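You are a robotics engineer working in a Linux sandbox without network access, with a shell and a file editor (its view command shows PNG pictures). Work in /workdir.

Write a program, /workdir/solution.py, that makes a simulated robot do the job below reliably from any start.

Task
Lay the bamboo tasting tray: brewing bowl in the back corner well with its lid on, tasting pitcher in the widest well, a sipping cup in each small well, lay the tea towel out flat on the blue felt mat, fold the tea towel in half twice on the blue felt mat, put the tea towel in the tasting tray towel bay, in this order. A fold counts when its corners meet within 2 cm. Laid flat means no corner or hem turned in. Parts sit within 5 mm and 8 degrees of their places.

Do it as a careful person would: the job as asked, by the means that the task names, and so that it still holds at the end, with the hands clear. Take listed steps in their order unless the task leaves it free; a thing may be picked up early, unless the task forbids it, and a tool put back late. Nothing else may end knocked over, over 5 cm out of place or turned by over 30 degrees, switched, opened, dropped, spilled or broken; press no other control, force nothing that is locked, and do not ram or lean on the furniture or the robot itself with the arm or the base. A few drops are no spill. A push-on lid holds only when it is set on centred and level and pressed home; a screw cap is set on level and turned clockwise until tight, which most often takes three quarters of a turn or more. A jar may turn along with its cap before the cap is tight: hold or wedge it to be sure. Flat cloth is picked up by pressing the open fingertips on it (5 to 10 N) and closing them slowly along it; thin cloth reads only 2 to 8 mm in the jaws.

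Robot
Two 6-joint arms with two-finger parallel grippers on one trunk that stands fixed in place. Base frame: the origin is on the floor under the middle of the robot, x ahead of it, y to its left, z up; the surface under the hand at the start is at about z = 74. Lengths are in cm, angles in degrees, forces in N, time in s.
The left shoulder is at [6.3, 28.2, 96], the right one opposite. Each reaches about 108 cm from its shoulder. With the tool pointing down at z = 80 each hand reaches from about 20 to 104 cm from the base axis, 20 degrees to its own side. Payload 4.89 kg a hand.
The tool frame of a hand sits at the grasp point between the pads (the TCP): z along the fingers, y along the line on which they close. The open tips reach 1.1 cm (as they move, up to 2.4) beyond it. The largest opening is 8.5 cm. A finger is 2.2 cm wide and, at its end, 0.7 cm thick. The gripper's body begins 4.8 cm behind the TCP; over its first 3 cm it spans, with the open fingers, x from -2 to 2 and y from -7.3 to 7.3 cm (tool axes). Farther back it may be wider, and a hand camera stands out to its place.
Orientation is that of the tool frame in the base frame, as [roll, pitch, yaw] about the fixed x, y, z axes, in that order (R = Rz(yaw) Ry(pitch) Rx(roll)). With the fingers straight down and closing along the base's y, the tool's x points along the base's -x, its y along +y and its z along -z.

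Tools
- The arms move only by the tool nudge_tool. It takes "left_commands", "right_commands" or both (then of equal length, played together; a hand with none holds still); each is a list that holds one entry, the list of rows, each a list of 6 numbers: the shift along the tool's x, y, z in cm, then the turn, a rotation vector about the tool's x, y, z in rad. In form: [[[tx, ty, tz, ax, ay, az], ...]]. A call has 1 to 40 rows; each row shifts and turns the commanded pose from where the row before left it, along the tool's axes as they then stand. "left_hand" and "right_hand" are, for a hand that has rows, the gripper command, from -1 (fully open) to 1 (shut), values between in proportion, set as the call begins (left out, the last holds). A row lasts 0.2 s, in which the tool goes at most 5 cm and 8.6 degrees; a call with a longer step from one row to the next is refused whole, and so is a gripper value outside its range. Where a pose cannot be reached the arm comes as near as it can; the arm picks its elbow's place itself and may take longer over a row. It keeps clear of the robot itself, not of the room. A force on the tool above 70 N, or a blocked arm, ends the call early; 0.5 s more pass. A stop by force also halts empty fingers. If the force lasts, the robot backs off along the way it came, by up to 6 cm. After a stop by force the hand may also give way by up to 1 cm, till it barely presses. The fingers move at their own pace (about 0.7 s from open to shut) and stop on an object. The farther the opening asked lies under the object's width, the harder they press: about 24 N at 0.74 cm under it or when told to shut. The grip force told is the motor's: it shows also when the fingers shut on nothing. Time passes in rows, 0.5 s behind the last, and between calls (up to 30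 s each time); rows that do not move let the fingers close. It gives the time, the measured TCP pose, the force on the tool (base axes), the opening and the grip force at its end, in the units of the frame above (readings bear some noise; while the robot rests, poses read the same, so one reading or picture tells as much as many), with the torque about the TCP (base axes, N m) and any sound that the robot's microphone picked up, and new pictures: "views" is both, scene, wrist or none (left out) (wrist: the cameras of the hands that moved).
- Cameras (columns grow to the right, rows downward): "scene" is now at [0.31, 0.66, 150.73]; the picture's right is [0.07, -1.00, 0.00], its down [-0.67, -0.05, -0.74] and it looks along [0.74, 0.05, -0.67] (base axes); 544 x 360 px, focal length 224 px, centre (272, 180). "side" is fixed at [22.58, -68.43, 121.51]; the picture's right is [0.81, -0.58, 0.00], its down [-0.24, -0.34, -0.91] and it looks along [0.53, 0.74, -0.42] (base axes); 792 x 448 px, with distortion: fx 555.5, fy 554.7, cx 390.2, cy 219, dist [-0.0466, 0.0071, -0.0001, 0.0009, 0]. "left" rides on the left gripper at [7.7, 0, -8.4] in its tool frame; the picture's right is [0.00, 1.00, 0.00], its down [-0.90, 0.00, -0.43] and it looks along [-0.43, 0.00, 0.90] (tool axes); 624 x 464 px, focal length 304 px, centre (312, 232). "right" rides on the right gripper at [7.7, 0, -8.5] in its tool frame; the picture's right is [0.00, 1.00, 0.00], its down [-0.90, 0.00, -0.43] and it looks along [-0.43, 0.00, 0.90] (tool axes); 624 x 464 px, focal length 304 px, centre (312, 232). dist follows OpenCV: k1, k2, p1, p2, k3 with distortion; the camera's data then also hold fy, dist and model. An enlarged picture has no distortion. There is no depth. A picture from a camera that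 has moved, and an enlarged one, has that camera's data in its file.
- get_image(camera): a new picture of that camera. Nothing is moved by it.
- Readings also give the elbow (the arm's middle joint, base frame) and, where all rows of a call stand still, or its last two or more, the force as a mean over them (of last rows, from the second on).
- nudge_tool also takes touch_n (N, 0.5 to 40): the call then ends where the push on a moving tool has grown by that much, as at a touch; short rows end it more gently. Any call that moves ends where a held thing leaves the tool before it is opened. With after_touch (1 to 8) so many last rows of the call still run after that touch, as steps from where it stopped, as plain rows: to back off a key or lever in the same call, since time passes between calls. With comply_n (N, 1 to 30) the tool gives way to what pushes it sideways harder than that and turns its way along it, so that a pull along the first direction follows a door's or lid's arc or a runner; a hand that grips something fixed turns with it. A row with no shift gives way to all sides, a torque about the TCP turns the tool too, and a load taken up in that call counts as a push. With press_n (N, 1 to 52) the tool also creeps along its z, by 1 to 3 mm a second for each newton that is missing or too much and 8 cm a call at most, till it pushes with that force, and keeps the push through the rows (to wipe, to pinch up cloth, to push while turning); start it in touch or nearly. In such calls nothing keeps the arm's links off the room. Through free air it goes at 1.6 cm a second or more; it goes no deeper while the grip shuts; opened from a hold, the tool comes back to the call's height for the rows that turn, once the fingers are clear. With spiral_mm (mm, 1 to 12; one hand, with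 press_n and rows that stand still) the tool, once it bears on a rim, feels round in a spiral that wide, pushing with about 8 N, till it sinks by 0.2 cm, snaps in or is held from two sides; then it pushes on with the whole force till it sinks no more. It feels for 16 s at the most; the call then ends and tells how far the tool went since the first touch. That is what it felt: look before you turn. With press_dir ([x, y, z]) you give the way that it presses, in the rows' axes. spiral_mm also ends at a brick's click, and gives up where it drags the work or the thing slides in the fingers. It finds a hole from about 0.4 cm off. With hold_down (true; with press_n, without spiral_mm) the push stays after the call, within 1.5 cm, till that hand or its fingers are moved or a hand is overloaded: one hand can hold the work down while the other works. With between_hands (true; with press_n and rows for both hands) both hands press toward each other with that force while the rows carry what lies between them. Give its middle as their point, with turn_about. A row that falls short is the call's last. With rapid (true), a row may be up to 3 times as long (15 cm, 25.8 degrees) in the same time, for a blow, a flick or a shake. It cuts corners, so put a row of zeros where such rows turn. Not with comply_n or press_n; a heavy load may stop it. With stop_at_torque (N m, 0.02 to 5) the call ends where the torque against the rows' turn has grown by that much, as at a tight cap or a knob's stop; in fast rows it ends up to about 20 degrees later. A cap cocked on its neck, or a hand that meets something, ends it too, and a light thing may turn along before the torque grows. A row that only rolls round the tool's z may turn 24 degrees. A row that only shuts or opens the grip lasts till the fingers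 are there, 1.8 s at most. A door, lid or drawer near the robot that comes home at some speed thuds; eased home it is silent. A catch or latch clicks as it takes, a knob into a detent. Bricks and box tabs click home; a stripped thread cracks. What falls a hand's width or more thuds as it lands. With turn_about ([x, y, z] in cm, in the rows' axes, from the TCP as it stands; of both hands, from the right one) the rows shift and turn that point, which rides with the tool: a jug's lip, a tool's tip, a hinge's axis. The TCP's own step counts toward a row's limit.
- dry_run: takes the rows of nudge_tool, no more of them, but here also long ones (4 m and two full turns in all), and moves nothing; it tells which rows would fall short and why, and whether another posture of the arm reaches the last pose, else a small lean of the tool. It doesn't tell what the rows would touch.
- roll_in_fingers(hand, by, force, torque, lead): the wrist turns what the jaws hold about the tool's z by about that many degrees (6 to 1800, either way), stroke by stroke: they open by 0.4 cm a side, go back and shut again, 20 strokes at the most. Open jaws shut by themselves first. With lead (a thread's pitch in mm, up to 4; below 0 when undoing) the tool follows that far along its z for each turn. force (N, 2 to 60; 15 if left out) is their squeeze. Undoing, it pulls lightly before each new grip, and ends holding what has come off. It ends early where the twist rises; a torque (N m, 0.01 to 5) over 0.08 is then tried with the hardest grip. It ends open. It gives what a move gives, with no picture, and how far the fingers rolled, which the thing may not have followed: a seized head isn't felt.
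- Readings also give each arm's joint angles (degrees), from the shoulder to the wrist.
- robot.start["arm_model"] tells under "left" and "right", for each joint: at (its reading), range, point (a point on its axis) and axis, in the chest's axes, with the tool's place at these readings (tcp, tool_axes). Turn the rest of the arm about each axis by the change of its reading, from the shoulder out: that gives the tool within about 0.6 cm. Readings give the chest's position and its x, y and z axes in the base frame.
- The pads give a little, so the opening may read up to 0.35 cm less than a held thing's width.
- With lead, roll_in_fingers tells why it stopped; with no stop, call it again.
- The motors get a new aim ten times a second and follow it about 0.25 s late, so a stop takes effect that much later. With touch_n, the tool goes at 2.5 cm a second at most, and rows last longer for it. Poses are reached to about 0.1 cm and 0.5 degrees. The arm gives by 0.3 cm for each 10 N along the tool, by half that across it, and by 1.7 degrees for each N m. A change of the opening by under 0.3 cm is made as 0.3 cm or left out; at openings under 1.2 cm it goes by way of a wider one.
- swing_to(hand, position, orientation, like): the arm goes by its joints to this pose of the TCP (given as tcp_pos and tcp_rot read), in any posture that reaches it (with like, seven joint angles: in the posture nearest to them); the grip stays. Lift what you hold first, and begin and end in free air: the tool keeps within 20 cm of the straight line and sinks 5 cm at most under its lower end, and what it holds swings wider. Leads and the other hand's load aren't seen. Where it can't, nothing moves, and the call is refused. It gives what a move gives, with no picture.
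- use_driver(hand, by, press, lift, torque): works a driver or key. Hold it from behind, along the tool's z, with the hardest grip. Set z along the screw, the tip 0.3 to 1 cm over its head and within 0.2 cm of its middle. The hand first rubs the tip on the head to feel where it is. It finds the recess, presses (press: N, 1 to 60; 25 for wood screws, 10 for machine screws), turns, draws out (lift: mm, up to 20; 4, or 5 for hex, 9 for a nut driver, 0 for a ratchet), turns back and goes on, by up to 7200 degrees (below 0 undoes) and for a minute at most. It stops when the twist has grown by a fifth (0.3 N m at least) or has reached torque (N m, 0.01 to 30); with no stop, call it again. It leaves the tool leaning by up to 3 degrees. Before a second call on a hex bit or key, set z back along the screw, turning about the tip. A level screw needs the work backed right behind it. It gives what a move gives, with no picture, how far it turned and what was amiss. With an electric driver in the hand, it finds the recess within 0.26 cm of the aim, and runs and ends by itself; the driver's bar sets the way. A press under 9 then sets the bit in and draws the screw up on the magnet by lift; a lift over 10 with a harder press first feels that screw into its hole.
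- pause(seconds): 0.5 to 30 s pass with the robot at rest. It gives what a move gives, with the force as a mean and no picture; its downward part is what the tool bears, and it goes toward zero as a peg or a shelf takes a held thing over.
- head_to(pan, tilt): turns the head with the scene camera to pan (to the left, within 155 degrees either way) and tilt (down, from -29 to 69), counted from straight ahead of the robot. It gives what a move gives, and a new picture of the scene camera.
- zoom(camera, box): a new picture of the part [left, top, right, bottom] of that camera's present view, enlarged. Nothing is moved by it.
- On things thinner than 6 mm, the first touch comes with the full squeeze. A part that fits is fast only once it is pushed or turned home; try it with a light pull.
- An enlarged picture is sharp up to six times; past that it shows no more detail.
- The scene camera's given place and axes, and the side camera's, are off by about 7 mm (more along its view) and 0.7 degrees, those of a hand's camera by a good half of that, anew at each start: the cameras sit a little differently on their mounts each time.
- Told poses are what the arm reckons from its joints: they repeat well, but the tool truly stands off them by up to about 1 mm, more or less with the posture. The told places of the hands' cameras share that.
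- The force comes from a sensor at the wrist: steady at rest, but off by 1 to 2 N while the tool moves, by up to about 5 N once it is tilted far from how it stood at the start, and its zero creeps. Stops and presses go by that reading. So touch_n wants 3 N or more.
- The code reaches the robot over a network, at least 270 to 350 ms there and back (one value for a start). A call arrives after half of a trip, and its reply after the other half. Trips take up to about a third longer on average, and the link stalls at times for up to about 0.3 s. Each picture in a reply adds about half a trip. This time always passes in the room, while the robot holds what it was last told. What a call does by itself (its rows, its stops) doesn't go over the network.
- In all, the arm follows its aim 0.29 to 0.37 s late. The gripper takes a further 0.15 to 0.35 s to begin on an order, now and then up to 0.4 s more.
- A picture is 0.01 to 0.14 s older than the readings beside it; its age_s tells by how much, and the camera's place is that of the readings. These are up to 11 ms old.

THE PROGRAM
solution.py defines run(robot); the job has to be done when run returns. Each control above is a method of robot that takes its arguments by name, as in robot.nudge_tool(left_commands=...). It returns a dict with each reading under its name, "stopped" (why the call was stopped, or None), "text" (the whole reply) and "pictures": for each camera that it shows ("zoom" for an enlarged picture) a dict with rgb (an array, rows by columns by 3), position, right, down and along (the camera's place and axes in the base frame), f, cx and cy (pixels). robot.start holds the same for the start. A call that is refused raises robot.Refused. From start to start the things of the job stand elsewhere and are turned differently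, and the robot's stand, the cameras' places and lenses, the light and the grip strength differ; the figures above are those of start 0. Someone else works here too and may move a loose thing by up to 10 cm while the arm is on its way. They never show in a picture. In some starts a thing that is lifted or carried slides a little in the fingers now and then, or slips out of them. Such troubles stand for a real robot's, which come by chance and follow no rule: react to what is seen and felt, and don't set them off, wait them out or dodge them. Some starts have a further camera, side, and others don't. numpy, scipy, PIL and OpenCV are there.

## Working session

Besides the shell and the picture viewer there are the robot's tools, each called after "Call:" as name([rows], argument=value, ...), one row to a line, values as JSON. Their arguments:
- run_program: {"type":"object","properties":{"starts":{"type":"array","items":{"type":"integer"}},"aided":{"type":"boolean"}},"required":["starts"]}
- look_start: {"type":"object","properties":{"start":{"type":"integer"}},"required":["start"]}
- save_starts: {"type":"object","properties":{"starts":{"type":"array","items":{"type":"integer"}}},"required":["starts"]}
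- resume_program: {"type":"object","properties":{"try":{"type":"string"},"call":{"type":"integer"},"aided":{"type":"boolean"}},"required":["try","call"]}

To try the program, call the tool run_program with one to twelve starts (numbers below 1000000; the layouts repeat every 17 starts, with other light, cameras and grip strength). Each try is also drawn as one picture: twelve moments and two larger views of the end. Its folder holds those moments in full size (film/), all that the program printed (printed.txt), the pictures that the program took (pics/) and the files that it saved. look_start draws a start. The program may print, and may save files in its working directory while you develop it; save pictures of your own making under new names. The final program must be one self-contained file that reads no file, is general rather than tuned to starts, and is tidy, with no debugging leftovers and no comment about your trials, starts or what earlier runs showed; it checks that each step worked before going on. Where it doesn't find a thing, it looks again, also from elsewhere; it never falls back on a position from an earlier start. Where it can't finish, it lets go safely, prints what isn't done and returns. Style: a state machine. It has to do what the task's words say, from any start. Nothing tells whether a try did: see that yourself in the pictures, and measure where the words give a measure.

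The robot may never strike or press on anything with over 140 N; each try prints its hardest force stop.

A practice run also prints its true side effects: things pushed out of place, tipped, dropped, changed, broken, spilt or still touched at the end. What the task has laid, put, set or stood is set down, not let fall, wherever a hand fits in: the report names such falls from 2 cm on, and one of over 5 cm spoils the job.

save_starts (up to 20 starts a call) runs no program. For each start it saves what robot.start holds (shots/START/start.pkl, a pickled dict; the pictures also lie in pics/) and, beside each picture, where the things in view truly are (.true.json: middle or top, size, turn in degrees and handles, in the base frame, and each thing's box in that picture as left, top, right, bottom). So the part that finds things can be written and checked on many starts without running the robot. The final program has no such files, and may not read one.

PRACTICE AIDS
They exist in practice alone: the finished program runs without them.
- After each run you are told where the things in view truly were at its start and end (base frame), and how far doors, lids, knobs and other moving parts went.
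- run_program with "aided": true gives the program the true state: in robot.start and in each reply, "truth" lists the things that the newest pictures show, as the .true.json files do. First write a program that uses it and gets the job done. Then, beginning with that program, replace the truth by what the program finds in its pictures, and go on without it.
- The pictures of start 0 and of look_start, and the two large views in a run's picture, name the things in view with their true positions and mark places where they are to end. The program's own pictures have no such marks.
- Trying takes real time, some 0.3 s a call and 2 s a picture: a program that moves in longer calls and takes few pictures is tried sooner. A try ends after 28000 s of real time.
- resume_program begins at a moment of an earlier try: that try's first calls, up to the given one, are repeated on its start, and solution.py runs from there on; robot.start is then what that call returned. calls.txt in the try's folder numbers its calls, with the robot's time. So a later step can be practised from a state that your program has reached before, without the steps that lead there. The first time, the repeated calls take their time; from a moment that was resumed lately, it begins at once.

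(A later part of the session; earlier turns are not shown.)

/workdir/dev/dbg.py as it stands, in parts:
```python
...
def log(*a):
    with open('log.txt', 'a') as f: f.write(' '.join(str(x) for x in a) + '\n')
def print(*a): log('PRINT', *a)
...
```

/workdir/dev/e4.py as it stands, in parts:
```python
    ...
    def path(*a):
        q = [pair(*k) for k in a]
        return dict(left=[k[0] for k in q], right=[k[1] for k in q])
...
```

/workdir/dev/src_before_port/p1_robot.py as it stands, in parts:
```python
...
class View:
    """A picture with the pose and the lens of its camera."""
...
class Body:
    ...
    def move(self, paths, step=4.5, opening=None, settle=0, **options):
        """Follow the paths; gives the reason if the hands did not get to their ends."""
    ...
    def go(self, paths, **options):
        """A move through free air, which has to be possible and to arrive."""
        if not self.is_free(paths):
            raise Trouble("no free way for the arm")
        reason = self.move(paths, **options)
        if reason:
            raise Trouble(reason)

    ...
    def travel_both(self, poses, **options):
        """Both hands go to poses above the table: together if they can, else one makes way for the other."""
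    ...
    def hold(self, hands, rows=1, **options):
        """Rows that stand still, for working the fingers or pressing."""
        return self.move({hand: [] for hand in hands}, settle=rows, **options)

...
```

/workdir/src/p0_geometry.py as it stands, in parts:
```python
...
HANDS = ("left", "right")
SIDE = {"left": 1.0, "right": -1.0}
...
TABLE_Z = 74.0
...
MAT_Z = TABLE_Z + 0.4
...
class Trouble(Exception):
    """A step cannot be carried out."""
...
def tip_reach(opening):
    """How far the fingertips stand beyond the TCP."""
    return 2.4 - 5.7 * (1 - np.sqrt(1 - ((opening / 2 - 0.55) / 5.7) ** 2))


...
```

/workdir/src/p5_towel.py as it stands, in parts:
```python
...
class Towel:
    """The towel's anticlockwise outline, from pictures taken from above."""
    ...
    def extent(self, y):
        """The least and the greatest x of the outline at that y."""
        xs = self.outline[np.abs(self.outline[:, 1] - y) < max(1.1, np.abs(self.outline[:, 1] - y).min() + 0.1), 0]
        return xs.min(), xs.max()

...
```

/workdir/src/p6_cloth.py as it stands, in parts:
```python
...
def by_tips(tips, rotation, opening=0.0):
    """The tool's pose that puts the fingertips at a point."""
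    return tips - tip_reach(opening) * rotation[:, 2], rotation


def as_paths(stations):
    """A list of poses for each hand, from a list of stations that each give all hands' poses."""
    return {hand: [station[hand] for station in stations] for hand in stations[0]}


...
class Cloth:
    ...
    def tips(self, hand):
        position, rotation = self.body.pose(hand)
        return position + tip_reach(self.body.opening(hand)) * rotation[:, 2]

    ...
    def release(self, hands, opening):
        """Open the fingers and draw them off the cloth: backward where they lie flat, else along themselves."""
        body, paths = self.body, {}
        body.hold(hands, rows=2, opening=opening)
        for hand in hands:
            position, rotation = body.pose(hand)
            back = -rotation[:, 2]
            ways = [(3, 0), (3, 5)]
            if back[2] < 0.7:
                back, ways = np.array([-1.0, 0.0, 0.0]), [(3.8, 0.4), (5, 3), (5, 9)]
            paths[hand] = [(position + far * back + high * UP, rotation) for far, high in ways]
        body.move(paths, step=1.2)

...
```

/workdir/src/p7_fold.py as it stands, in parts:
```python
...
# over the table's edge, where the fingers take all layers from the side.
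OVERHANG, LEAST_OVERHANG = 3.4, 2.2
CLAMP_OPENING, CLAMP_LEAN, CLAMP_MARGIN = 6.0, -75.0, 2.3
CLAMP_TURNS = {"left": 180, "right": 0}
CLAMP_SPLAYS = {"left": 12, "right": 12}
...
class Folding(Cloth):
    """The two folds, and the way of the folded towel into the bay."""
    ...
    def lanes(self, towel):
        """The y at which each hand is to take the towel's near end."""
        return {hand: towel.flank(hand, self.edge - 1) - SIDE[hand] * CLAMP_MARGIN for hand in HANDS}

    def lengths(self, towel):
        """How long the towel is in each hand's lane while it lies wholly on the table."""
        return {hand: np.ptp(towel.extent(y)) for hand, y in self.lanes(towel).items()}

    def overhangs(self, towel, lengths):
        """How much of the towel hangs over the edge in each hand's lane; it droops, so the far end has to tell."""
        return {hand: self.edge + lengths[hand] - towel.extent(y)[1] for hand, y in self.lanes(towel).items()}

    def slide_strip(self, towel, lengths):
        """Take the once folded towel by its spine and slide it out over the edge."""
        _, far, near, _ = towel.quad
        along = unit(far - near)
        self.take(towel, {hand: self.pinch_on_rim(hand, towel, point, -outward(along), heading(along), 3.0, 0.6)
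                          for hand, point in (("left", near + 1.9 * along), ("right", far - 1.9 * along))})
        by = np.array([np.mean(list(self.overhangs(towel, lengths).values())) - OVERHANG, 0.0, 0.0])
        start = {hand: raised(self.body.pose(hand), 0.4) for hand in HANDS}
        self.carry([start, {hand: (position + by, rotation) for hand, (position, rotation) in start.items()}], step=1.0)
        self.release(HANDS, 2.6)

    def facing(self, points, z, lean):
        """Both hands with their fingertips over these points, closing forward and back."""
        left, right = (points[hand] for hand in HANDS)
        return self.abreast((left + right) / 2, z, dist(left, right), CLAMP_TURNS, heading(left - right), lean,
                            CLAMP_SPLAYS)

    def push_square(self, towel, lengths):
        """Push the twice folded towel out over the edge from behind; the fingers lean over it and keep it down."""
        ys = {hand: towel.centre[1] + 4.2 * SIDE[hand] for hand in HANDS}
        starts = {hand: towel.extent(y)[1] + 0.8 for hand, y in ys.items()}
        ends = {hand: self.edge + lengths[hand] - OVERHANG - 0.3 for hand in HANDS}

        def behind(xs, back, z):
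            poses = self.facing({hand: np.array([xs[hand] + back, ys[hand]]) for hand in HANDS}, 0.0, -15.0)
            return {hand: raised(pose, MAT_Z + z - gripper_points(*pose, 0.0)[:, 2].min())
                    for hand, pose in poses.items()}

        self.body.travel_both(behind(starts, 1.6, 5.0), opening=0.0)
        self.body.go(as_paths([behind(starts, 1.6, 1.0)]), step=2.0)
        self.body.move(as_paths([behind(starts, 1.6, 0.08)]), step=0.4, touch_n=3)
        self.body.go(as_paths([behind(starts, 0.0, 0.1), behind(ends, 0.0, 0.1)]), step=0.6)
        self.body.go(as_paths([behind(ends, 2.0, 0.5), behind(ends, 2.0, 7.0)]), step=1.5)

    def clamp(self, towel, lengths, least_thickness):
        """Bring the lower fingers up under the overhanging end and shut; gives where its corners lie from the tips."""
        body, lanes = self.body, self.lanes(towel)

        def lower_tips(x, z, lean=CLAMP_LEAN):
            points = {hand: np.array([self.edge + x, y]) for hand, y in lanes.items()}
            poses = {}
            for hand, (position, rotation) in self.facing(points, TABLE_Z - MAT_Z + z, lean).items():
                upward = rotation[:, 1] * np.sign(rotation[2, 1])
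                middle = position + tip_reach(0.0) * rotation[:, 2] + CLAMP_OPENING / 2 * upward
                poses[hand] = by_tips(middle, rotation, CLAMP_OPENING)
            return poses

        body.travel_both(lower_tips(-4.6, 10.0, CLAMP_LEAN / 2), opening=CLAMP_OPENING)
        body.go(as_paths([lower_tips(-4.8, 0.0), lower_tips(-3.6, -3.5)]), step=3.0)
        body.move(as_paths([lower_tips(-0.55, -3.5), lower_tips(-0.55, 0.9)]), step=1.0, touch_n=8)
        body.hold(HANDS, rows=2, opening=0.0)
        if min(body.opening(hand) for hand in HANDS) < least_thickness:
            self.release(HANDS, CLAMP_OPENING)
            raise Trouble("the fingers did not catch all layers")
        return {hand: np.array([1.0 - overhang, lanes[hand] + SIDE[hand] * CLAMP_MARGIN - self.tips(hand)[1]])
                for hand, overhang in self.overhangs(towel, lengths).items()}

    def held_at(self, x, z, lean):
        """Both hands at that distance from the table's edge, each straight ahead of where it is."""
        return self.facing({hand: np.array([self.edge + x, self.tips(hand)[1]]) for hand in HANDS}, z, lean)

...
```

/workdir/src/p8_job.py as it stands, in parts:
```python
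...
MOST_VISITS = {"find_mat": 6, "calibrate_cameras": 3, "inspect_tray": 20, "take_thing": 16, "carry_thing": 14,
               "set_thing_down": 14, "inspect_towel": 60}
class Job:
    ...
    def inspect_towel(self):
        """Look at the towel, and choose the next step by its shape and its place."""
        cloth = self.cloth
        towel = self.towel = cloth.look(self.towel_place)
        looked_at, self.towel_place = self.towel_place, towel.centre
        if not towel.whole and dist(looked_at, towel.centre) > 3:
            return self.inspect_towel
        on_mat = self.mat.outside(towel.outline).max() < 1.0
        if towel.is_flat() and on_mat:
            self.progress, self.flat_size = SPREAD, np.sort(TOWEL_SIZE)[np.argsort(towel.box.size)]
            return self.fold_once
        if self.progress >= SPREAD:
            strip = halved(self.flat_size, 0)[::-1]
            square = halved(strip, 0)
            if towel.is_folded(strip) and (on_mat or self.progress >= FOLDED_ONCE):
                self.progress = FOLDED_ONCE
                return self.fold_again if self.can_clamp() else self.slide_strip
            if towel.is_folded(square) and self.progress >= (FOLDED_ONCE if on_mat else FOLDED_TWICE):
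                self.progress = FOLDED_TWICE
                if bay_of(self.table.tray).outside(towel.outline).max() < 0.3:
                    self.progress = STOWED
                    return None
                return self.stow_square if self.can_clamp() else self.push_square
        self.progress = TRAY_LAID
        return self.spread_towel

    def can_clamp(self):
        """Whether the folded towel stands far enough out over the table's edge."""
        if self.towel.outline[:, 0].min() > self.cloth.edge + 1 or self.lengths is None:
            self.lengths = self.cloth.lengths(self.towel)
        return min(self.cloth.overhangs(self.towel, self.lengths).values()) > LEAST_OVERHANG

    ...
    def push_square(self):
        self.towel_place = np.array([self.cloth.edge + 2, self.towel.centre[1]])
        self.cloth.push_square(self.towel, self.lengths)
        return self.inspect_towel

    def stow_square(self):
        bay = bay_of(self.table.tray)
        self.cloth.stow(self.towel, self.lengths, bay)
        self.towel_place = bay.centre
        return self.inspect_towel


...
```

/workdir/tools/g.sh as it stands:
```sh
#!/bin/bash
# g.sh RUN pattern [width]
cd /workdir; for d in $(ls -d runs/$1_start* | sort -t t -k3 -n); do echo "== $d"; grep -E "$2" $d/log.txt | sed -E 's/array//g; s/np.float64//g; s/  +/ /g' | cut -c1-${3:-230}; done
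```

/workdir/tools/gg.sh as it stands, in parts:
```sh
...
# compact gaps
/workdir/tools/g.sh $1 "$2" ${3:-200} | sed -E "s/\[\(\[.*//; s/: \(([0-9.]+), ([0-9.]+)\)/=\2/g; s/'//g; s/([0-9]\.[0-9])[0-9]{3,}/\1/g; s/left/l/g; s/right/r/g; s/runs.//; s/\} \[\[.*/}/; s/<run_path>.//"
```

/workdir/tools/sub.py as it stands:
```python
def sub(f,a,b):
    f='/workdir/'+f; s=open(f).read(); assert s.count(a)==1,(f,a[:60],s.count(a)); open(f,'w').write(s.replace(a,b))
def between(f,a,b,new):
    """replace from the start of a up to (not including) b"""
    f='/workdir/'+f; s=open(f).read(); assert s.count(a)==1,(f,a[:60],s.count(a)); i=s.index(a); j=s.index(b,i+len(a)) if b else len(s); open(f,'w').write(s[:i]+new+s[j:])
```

```bash
cd /workdir && cat > out/t9.py <<'EOF'
import sys,glob,pickle,re,numpy as np
sys.path.insert(0,'/workdir/dev'); import data
L=data.lib()
def load(f):
    d=pickle.load(open(f,'rb')); vs=[]
    for rgb,pos,axes,foc,cen,cl in d['views']:
        clear=np.unpackbits(cl)[:rgb.shape[0]*rgb.shape[1]].reshape(rgb.shape[:2]).astype(np.float32)
        vs.append(L.View((rgb/128).astype(np.float32),pos,axes,foc,cen,clear))
    return vs,d['near'],d['tw']
if __name__=='__main__':
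  np.set_printoptions(precision=1,suppress=True,linewidth=200)
  class M: centre=np.array([81,-5.5])
  F=L.Folding(None,M)
  for s in range(12):
    fs=sorted(glob.glob(f'/workdir/runs/029_start{s}/d_*push_square.pkl'))
    if not fs: continue
    vs,near,tw=load(fs[0]); t=L.Towel(vs,near); ln=F.lengths(t)
    O=np.array(tw['own_corners']); print(s,'before: near x',[round(t.extent(y)[0],1) for y in F.lanes(t).values()],'corners x',O[:,0],'z',O[:,2],'len',np.array(list(ln.values())))
    for f in sorted(glob.glob(f'/workdir/runs/029_start{s}/d_*stow_square.pkl'))[:1]:
        vs,near,tw=load(f); t=L.Towel(vs,near); O=np.array(tw['own_corners'])
        print('    far',np.array(list(F.overhangs(t,ln).values())),'vis',np.array([58.5-t.extent(y)[0] for y in F.lanes(t).values()]),'dx',58.5-O[:,0],'dz',O[:,2]-74,'arc',np.hypot(58.5-O[:,0],np.minimum(O[:,2]-74.2,0)),'top',tw['top_z'])
EOF
python3 out/t9.py; tools/g.sh 029 "^(CLAMP|HELD)" 200 | sed -n 1,80p
```

```text
0 before: near x [np.float64(66.2), np.float64(65.8)] corners x [65.9 67.  66.7 66.5] z [74.8 74.7 74.5 75. ] len [14.3 14.3]
    far [4.1 4.2] vis [2.5 2.6] dx [2.9 2.  2.  2.7] dz [-2.  -1.1 -1.5 -1.3] arc [3.6 2.4 2.6 3.1] top 76.5
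1 before: near x [np.float64(66.6), np.float64(65.9)] corners x [65.6 66.7 66.6 66.2] z [74.9 74.7 74.5 75.1] len [14.1 14.1]
    far [3.9 4.1] vis [2.3 2.6] dx [3.1 2.2 2.  2.8] dz [-1.9 -1.1 -1.3 -1.3] arc [3.7 2.6 2.5 3.2] top 76.5
3 before: near x [np.float64(66.7), np.float64(66.1)] corners x [66.1 66.9 66.8 67.1] z [75.  74.6 74.5 75.3] len [14.2 14.2]
    far [3.9 3.7] vis [2.6 2.8] dx [2.9 1.9 1.9 2.1] dz [-0.8 -0.6 -0.9 -0.1] arc [3.1 2.1 2.2 2.1] top 76.6
4 before: near x [np.float64(66.2), np.float64(65.5)] corners x [65.2 66.4 66.4 66.1] z [74.5 74.7 74.5 75.3] len [14.2 14.2]
    far [3.9 3.7] vis [2.4 2.7] dx [2.8 1.9 1.8 2.6] dz [-1.6 -0.7 -0.8 -0.3] arc [3.3 2.1 2.1 2.6] top 76.5
5 before: near x [np.float64(66.5), np.float64(65.8)] corners x [65.5 66.7 66.7 66.3] z [74.6 74.7 74.5 75.4] len [14.3 14.3]
    far [3.4 3.4] vis [2.3 2.4] dx [2.7 1.6 1.1 2.3] dz [-1.  -0.4 -0.9  0.1] arc [3.  1.7 1.6 2.3] top 76.5
6 before: near x [np.float64(66.5), np.float64(66.0)] corners x [65.9 67.4 67.1 66.9] z [74.5 74.6 74.5 75. ] len [14.2 14.4]
    far [3.3 3.1] vis [1.3 1.1] dx [ 1.1 -0.6 -0.5  0.1] dz [-0.2  0.2  0.1  0.5] arc [1.2 0.6 0.5 0.1] top 77.5
7 before: near x [np.float64(66.0), np.float64(66.6)] corners x [67.4 67.1 67.  67.6] z [75.7 75.6 74.5 74.5] len [14.9 14.8]
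    far [3.7 4.1] vis [1.7 2.4] dx [2.3 2.2 1.  0.9] dz [-2.  -2.6 -3.  -2.6] arc [3.2 3.6 3.4 2.9] top 75.8
8 before: near x [np.float64(66.6), np.float64(66.0)] corners x [65.8 66.7 66.8 66.5] z [74.6 74.6 74.5 74.9] len [14.3 14.3]
    far [3.5 3.6] vis [2.3 2.6] dx [2.8 1.8 1.5 2.4] dz [-1.  -0.7 -0.8 -0.4] arc [3.  2.  1.8 2.5] top 76.6
9 before: near x [np.float64(66.0), np.float64(66.6)] corners x [67.8 66.9 66.9 66.9] z [74.9 75.  74.8 74.6] len [15.  14.9]
    far [3.5 3. ] vis [2.4 1.5] dx [0.4 1.1 1.  1. ] dz [ 0.7  0.4  0.1 -0.1] arc [0.4 1.1 1.  1. ] top 76.9
10 before: near x [np.float64(66.7), np.float64(65.9)] corners x [65.8 66.7 66.5 66.8] z [74.9 74.7 74.5 75.3] len [14.3 14.3]
    far [3.5 3.5] vis [2.4 2.7] dx [2.8 1.7 1.6 1.9] dz [-0.3 -0.1 -0.7  0.3] arc [2.8 1.7 1.8 1.9] top 76.7
11 before: near x [np.float64(66.2), np.float64(66.0)] corners x [66.1 67.  66.7 66.9] z [74.7 74.7 74.5 75.2] len [14.3 14. ]
    far [4.  4.2] vis [2.5 2.6] dx [2.9 2.1 2.  2.6] dz [-1.9 -1.2 -1.6 -0.7] arc [3.6 2.5 2.7 2.8] top 76.6
== runs/029_start0
CLAMP [0.23, 0.29] {'left': 3.04, 'right': 3.0} [27.7 28. ] before [[57.2, -12.5, 78.0], [82.8, -12.1, 74.5], [83.3, -12.4, 74.7], [57.6, -12.5, 78.0]]
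HELD [[57.2, -12.5, 78.0], [82.8, -12.1, 74.5], [83.3, -12.4, 74.7], [57.6, -12.5, 78.0]] [ 59.18 -10.26 77.61]
CLAMP [0.41, 0.43] {'left': 4.03, 'right': 4.1} [14.3 14.2] before [[56.5, -11.8, 78.3], [57.7, -11.9, 77.8], [57.6, -12.1, 77.8], [56.9, -11.9, 78.2]]
HELD [[56.5, -11.8, 78.3], [57.7, -11.9, 77.8], [57.6, -12.1, 77.8], [56.9, -11.9, 78.2]] [ 59.14 -10.2 77.59]
== runs/029_start1
CLAMP [0.24, 0.29] {'left': 2.87, 'right': 2.86} [27.3 27.7] before [[57.3, -12.5, 78.0], [83.1, -11.8, 74.5], [83.4, -11.9, 74.7], [57.8, -12.4, 78.0]]
HELD [[57.3, -12.5, 78.0], [83.1, -11.8, 74.5], [83.4, -11.9, 74.7], [57.8, -12.4, 78.0]] [ 59.18 -10.04 77.6 ]
CLAMP [0.41, 0.43] {'left': 3.83, 'right': 4.05} [14.1 14.1] before [[56.4, -11.1, 78.4], [57.6, -11.4, 77.9], [57.6, -11.6, 77.8], [56.8, -11.0, 78.3]]
HELD [[56.4, -11.1, 78.4], [57.6, -11.4, 77.9], [57.6, -11.6, 77.8], [56.8, -11.0, 78.3]] [59.14 -9.59 77.64]
== runs/029_start2
== runs/029_start3
CLAMP [0.24, 0.24] {'left': 3.01, 'right': 2.94} [27.8 28. ] before [[57.5, -12.3, 78.1], [83.2, -11.6, 74.5], [83.5, -11.8, 74.7], [58.0, -12.1, 78.1]]
HELD [[57.5, -12.3, 78.1], [83.2, -11.6, 74.5], [83.5, -11.8, 74.7], [58.0, -12.1, 78.1]] [59.18 -9.98 77.68]
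CLAMP [0.39, 0.39] {'left': 3.89, 'right': 3.67} [14.2 14.1] before [[57.1, -11.8, 78.3], [58.0, -11.7, 77.9], [57.9, -11.7, 77.9], [57.9, -11.6, 78.2]]
HELD [[57.1, -11.8, 78.3], [58.0, -11.7, 77.9], [57.9, -11.7, 77.9], [57.9, -11.6, 78.2]] [59.16 -9.58 77.64]
== runs/029_start4
CLAMP [0.25, 0.25] {'left': 3.2, 'right': 2.86} [27.7 27.7] before [[57.4, -12.4, 78.1], [83.1, -11.8, 74.5], [83.3, -11.5, 74.5], [58.1, -12.1, 78.0]]
HELD [[57.4, -12.4, 78.1], [83.1, -11.8, 74.5], [83.3, -11.5, 74.5], [58.1, -12.1, 78.0]] [59.32 -9.72 77.63]
CLAMP [0.4, 0.43] {'left': 3.93, 'right': 3.72} [14.2 14.2] before [[56.6, -11.7, 78.3], [58.0, -11.6, 77.9], [57.9, -11.7, 77.8], [57.5, -11.6, 78.2]]
HELD [[56.6, -11.7, 78.3], [58.0, -11.6, 77.9], [57.9, -11.7, 77.8], [57.5, -11.6, 78.2]] [59.3 -9.6 77.57]
== runs/029_start5
CLAMP [0.24, 0.24] {'left': 2.95, 'right': 3.04} [27.4 27.8] before [[57.1, -12.2, 78.1], [82.9, -11.8, 74.5], [82.8, -12.0, 74.6], [57.7, -12.1, 78.0]]
HELD [[57.1, -12.2, 78.1], [82.9, -11.8, 74.5], [82.8, -12.0, 74.6], [57.7, -12.1, 78.0]] [59.3 -9.59 77.63]
CLAMP [0.4, 0.4] {'left': 3.51, 'right': 3.55} [14.3 14.4] before [[57.2, -11.3, 78.1], [58.4, -11.4, 77.7], [58.3, -11.5, 77.7], [58.0, -11.1, 78.0]]
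HELD [[57.2, -11.3, 78.1], [58.4, -11.4, 77.7], [58.3, -11.5, 77.7], [58.0, -11.1, 78.0]] [59.29 -9.2 77.6 ]
== runs/029_start6
CLAMP [0.24, 0.24] {'left': 2.27, 'right': 2.69} [27.5 28. ] before [[57.5, -12.0, 78.1], [83.4, -11.4, 74.5], [83.9, -11.2, 74.6], [58.2, -12.0, 78.1]]
HELD [[57.5, -12.0, 78.1], [83.4, -11.4, 74.5], [83.9, -11.2, 74.6], [58.2, -12.0, 78.1]] [ 59.19 -10.1 77.75]
== runs/029_start7
CLAMP [0.23, 0.29] {'left': 3.06, 'right': 3.08} [29.7 29.8] before [[57.4, -11.1, 78.2], [57.5, -11.2, 78.1], [85.2, -11.5, 74.5], [85.1, -11.6, 74.6]]
HELD [[57.4, -11.1, 78.2], [57.5, -11.2, 78.1], [85.2, -11.5, 74.5], [85.1, -11.6, 74.6]] [59.21 -8.93 77.64]
CLAMP [0.43, 0.49] {'left': 3.71, 'right': 4.0} [14.9 14.8] before [[57.4, -12.5, 78.4], [57.1, -12.5, 78.3], [56.8, -12.8, 78.2], [58.1, -11.5, 77.8]]
HELD [[57.4, -12.5, 78.4], [57.1, -12.5, 78.3], [56.8, -12.8, 78.2], [58.1, -11.5, 77.8]] [ 59.18 -10.65 77.7 ]
== runs/029_start8
CLAMP [0.25, 0.29] {'left': 3.05, 'right': 2.95} [27.7 27.8] before [[57.5, -12.2, 78.1], [83.1, -11.9, 74.5], [83.1, -12.0, 74.7], [57.9, -11.9, 78.1]]
HELD [[57.5, -12.2, 78.1], [83.1, -11.9, 74.5], [83.1, -12.0, 74.7], [57.9, -11.9, 78.1]] [59.28 -9.82 77.72]
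CLAMP [0.4, 0.4] {'left': 3.52, 'right': 3.64} [14.3 14.3] before [[57.2, -11.2, 78.2], [58.2, -11.3, 77.9], [58.2, -11.7, 77.8], [57.7, -10.9, 78.2]]
HELD [[57.2, -11.2, 78.2], [58.2, -11.3, 77.9], [58.2, -11.7, 77.8], [57.7, -10.9, 78.2]] [59.24 -9.62 77.62]
== runs/029_start9
CLAMP [0.21, 0.23] {'left': 3.33, 'right': 2.76} [29.8 29.8] before [[58.2, -11.4, 78.1], [57.8, -10.9, 78.1], [85.2, -11.0, 74.5], [85.2, -11.2, 74.6]]
HELD [[58.2, -11.4, 78.1], [57.8, -10.9, 78.1], [85.2, -11.0, 74.5], [85.2, -11.2, 74.6]] [59.24 -8.56 77.61]
CLAMP [0.39, 0.37] {'left': 3.46, 'right': 3.0} [15. 14.9] before [[59.9, -14.3, 77.8], [59.2, -13.8, 77.9], [58.9, -13.6, 77.9], [58.8, -13.4, 77.8]]
HELD [[59.9, -14.3, 77.8], [59.2, -13.8, 77.9], [58.9, -13.6, 77.9], [58.8, -13.4, 77.8]] [ 59.34 -11.72 77.71]
== runs/029_start10
CLAMP [0.25, 0.25] {'left': 3.19, 'right': 2.96} [27.7 27.8] before [[57.6, -12.4, 78.0], [83.0, -12.0, 74.5], [83.2, -12.1, 74.7], [58.2, -12.3, 78.0]]
HELD [[57.6, -12.4, 78.0], [83.0, -12.0, 74.5], [83.2, -12.1, 74.7], [58.2, -12.3, 78.0]] [ 59.19 -10.31 77.62]
CLAMP [0.4, 0.4] {'left': 3.48, 'right': 3.44} [14.3 14.3] before [[57.5, -11.6, 78.2], [58.3, -11.9, 77.9], [58.0, -11.9, 77.9], [58.3, -11.5, 78.0]]
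HELD [[57.5, -11.6, 78.2], [58.3, -11.9, 77.9], [58.0, -11.9, 77.9], [58.3, -11.5, 78.0]] [ 59.17 -10.04 77.64]
== runs/029_start11
CLAMP [0.27, 0.27] {'left': 2.51, 'right': 2.73} [27.7 28. ] before [[57.6, -12.2, 78.0], [83.3, -11.2, 74.5], [83.7, -11.3, 74.6], [58.1, -12.4, 78.0]]
HELD [[57.6, -12.2, 78.0], [83.3, -11.2, 74.5], [83.7, -11.3, 74.6], [58.1, -12.4, 78.0]] [ 59.07 -10.06 77.67]
CLAMP [0.39, 0.43] {'left': 3.86, 'right': 4.1} [14.3 14. ] before [[56.5, -11.4, 78.4], [57.6, -11.0, 78.0], [57.5, -11.2, 77.9], [57.3, -11.5, 78.3]]
HELD [[56.5, -11.4, 78.4], [57.6, -11.0, 78.0], [57.5, -11.2, 77.9], [57.3, -11.5, 78.3]] [59.12 -9.2 77.64]
```

```bash
cd /workdir && cat > out/ed.py <<'EOF'
import sys; sys.path.insert(0,'/workdir/tools')
from sub import *
f='src/p7_fold.py'
sub(f,'''OVERHANG, LEAST_OVERHANG = 3.4, 2.2
CLAMP_OPENING, CLAMP_LEAN, CLAMP_MARGIN = 6.0, -75.0, 2.3
''','''STRIP_OVERHANG, SQUARE_OVERHANG, OVERHANG_SHORTFALL = 3.4, 4.7, 1.2
CLAMP_LEAN, CLAMP_MARGIN = -75.0, 2.3
PUSH_LEAN = -15.0
''')
sub(f,'.values())) - OVERHANG, 0.0','.values())) - STRIP_OVERHANG, 0.0')
sub(f,'lengths[hand] - OVERHANG - 0.3 for','lengths[hand] - SQUARE_OVERHANG for')
sub(f,'for hand in HANDS}, 0.0, -15.0)','for hand in HANDS}, 0.0, PUSH_LEAN)')
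between(f,'    def clamp(self','    def held_at','''    def clamp(self, towel, lengths, least_thickness):
        """Bring the lower fingers up under the overhanging end and shut; gives where its corners lie from the tips."""
        body, lanes, overhangs = self.body, self.lanes(towel), self.overhangs(towel, lengths)
        depth = np.clip(max(overhangs.values()), 3.5, 5.0)
        opening = depth + 2.5

        def lower_tips(x, z, lean=CLAMP_LEAN):
            points = {hand: np.array([self.edge + x, y]) for hand, y in lanes.items()}
            poses = {}
            for hand, (position, rotation) in self.facing(points, TABLE_Z - MAT_Z + z, lean).items():
                upward = rotation[:, 1] * np.sign(rotation[2, 1])
                poses[hand] = by_tips(position + tip_reach(0.0) * rotation[:, 2] + opening / 2 * upward, rotation, opening)
            return poses

        body.travel_both(lower_tips(-4.6, 10.0, CLAMP_LEAN / 2), opening=opening)
        body.go(as_paths([lower_tips(-4.8, 0.0), lower_tips(-3.8, -depth)]), step=3.0)
        body.move(as_paths([lower_tips(-0.55, -depth), lower_tips(-0.55, 0.9)]), step=1.0, touch_n=8)
        body.hold(HANDS, rows=2, opening=0.0)
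        if min(body.opening(hand) for hand in HANDS) < least_thickness:
            self.release(HANDS, opening)
            raise Trouble("the fingers did not catch all layers")
        return {hand: np.array([1.0 - overhang, lanes[hand] + SIDE[hand] * CLAMP_MARGIN - self.tips(hand)[1]])
                for hand, overhang in overhangs.items()}

''')
sub('src/p6_cloth.py','[(3.8, 0.4), (5, 3), (5, 9)]','[(4.4, 0.5), (5.4, 3), (5.4, 9)]')
f='src/p8_job.py'
sub(f,'self.fold_again if self.can_clamp() else','self.fold_again if self.can_clamp(STRIP_OVERHANG) else')
sub(f,'self.stow_square if self.can_clamp() else','self.stow_square if self.can_clamp(SQUARE_OVERHANG) else')
sub(f,'def can_clamp(self):','def can_clamp(self, overhang):')
sub(f,'.values()) > LEAST_OVERHANG','.values()) > overhang - OVERHANG_SHORTFALL')
EOF
python3 out/ed.py && cat > dev/x.py <<'EOF'
MOST_VISITS.update(spread_towel=3,fold_once=2,fold_again=2,push_square=2,stow_square=2,slide_strip=2,inspect_towel=14)
def variant(v,j):
    global PUSH_LEAN
    PUSH_LEAN=(-15.,-28.,-40.)[v%3]
    log('VARIANT',PUSH_LEAN)
EOF
tools/exp.sh dev/h.py dev/x.py
```

```text
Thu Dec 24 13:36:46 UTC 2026
```

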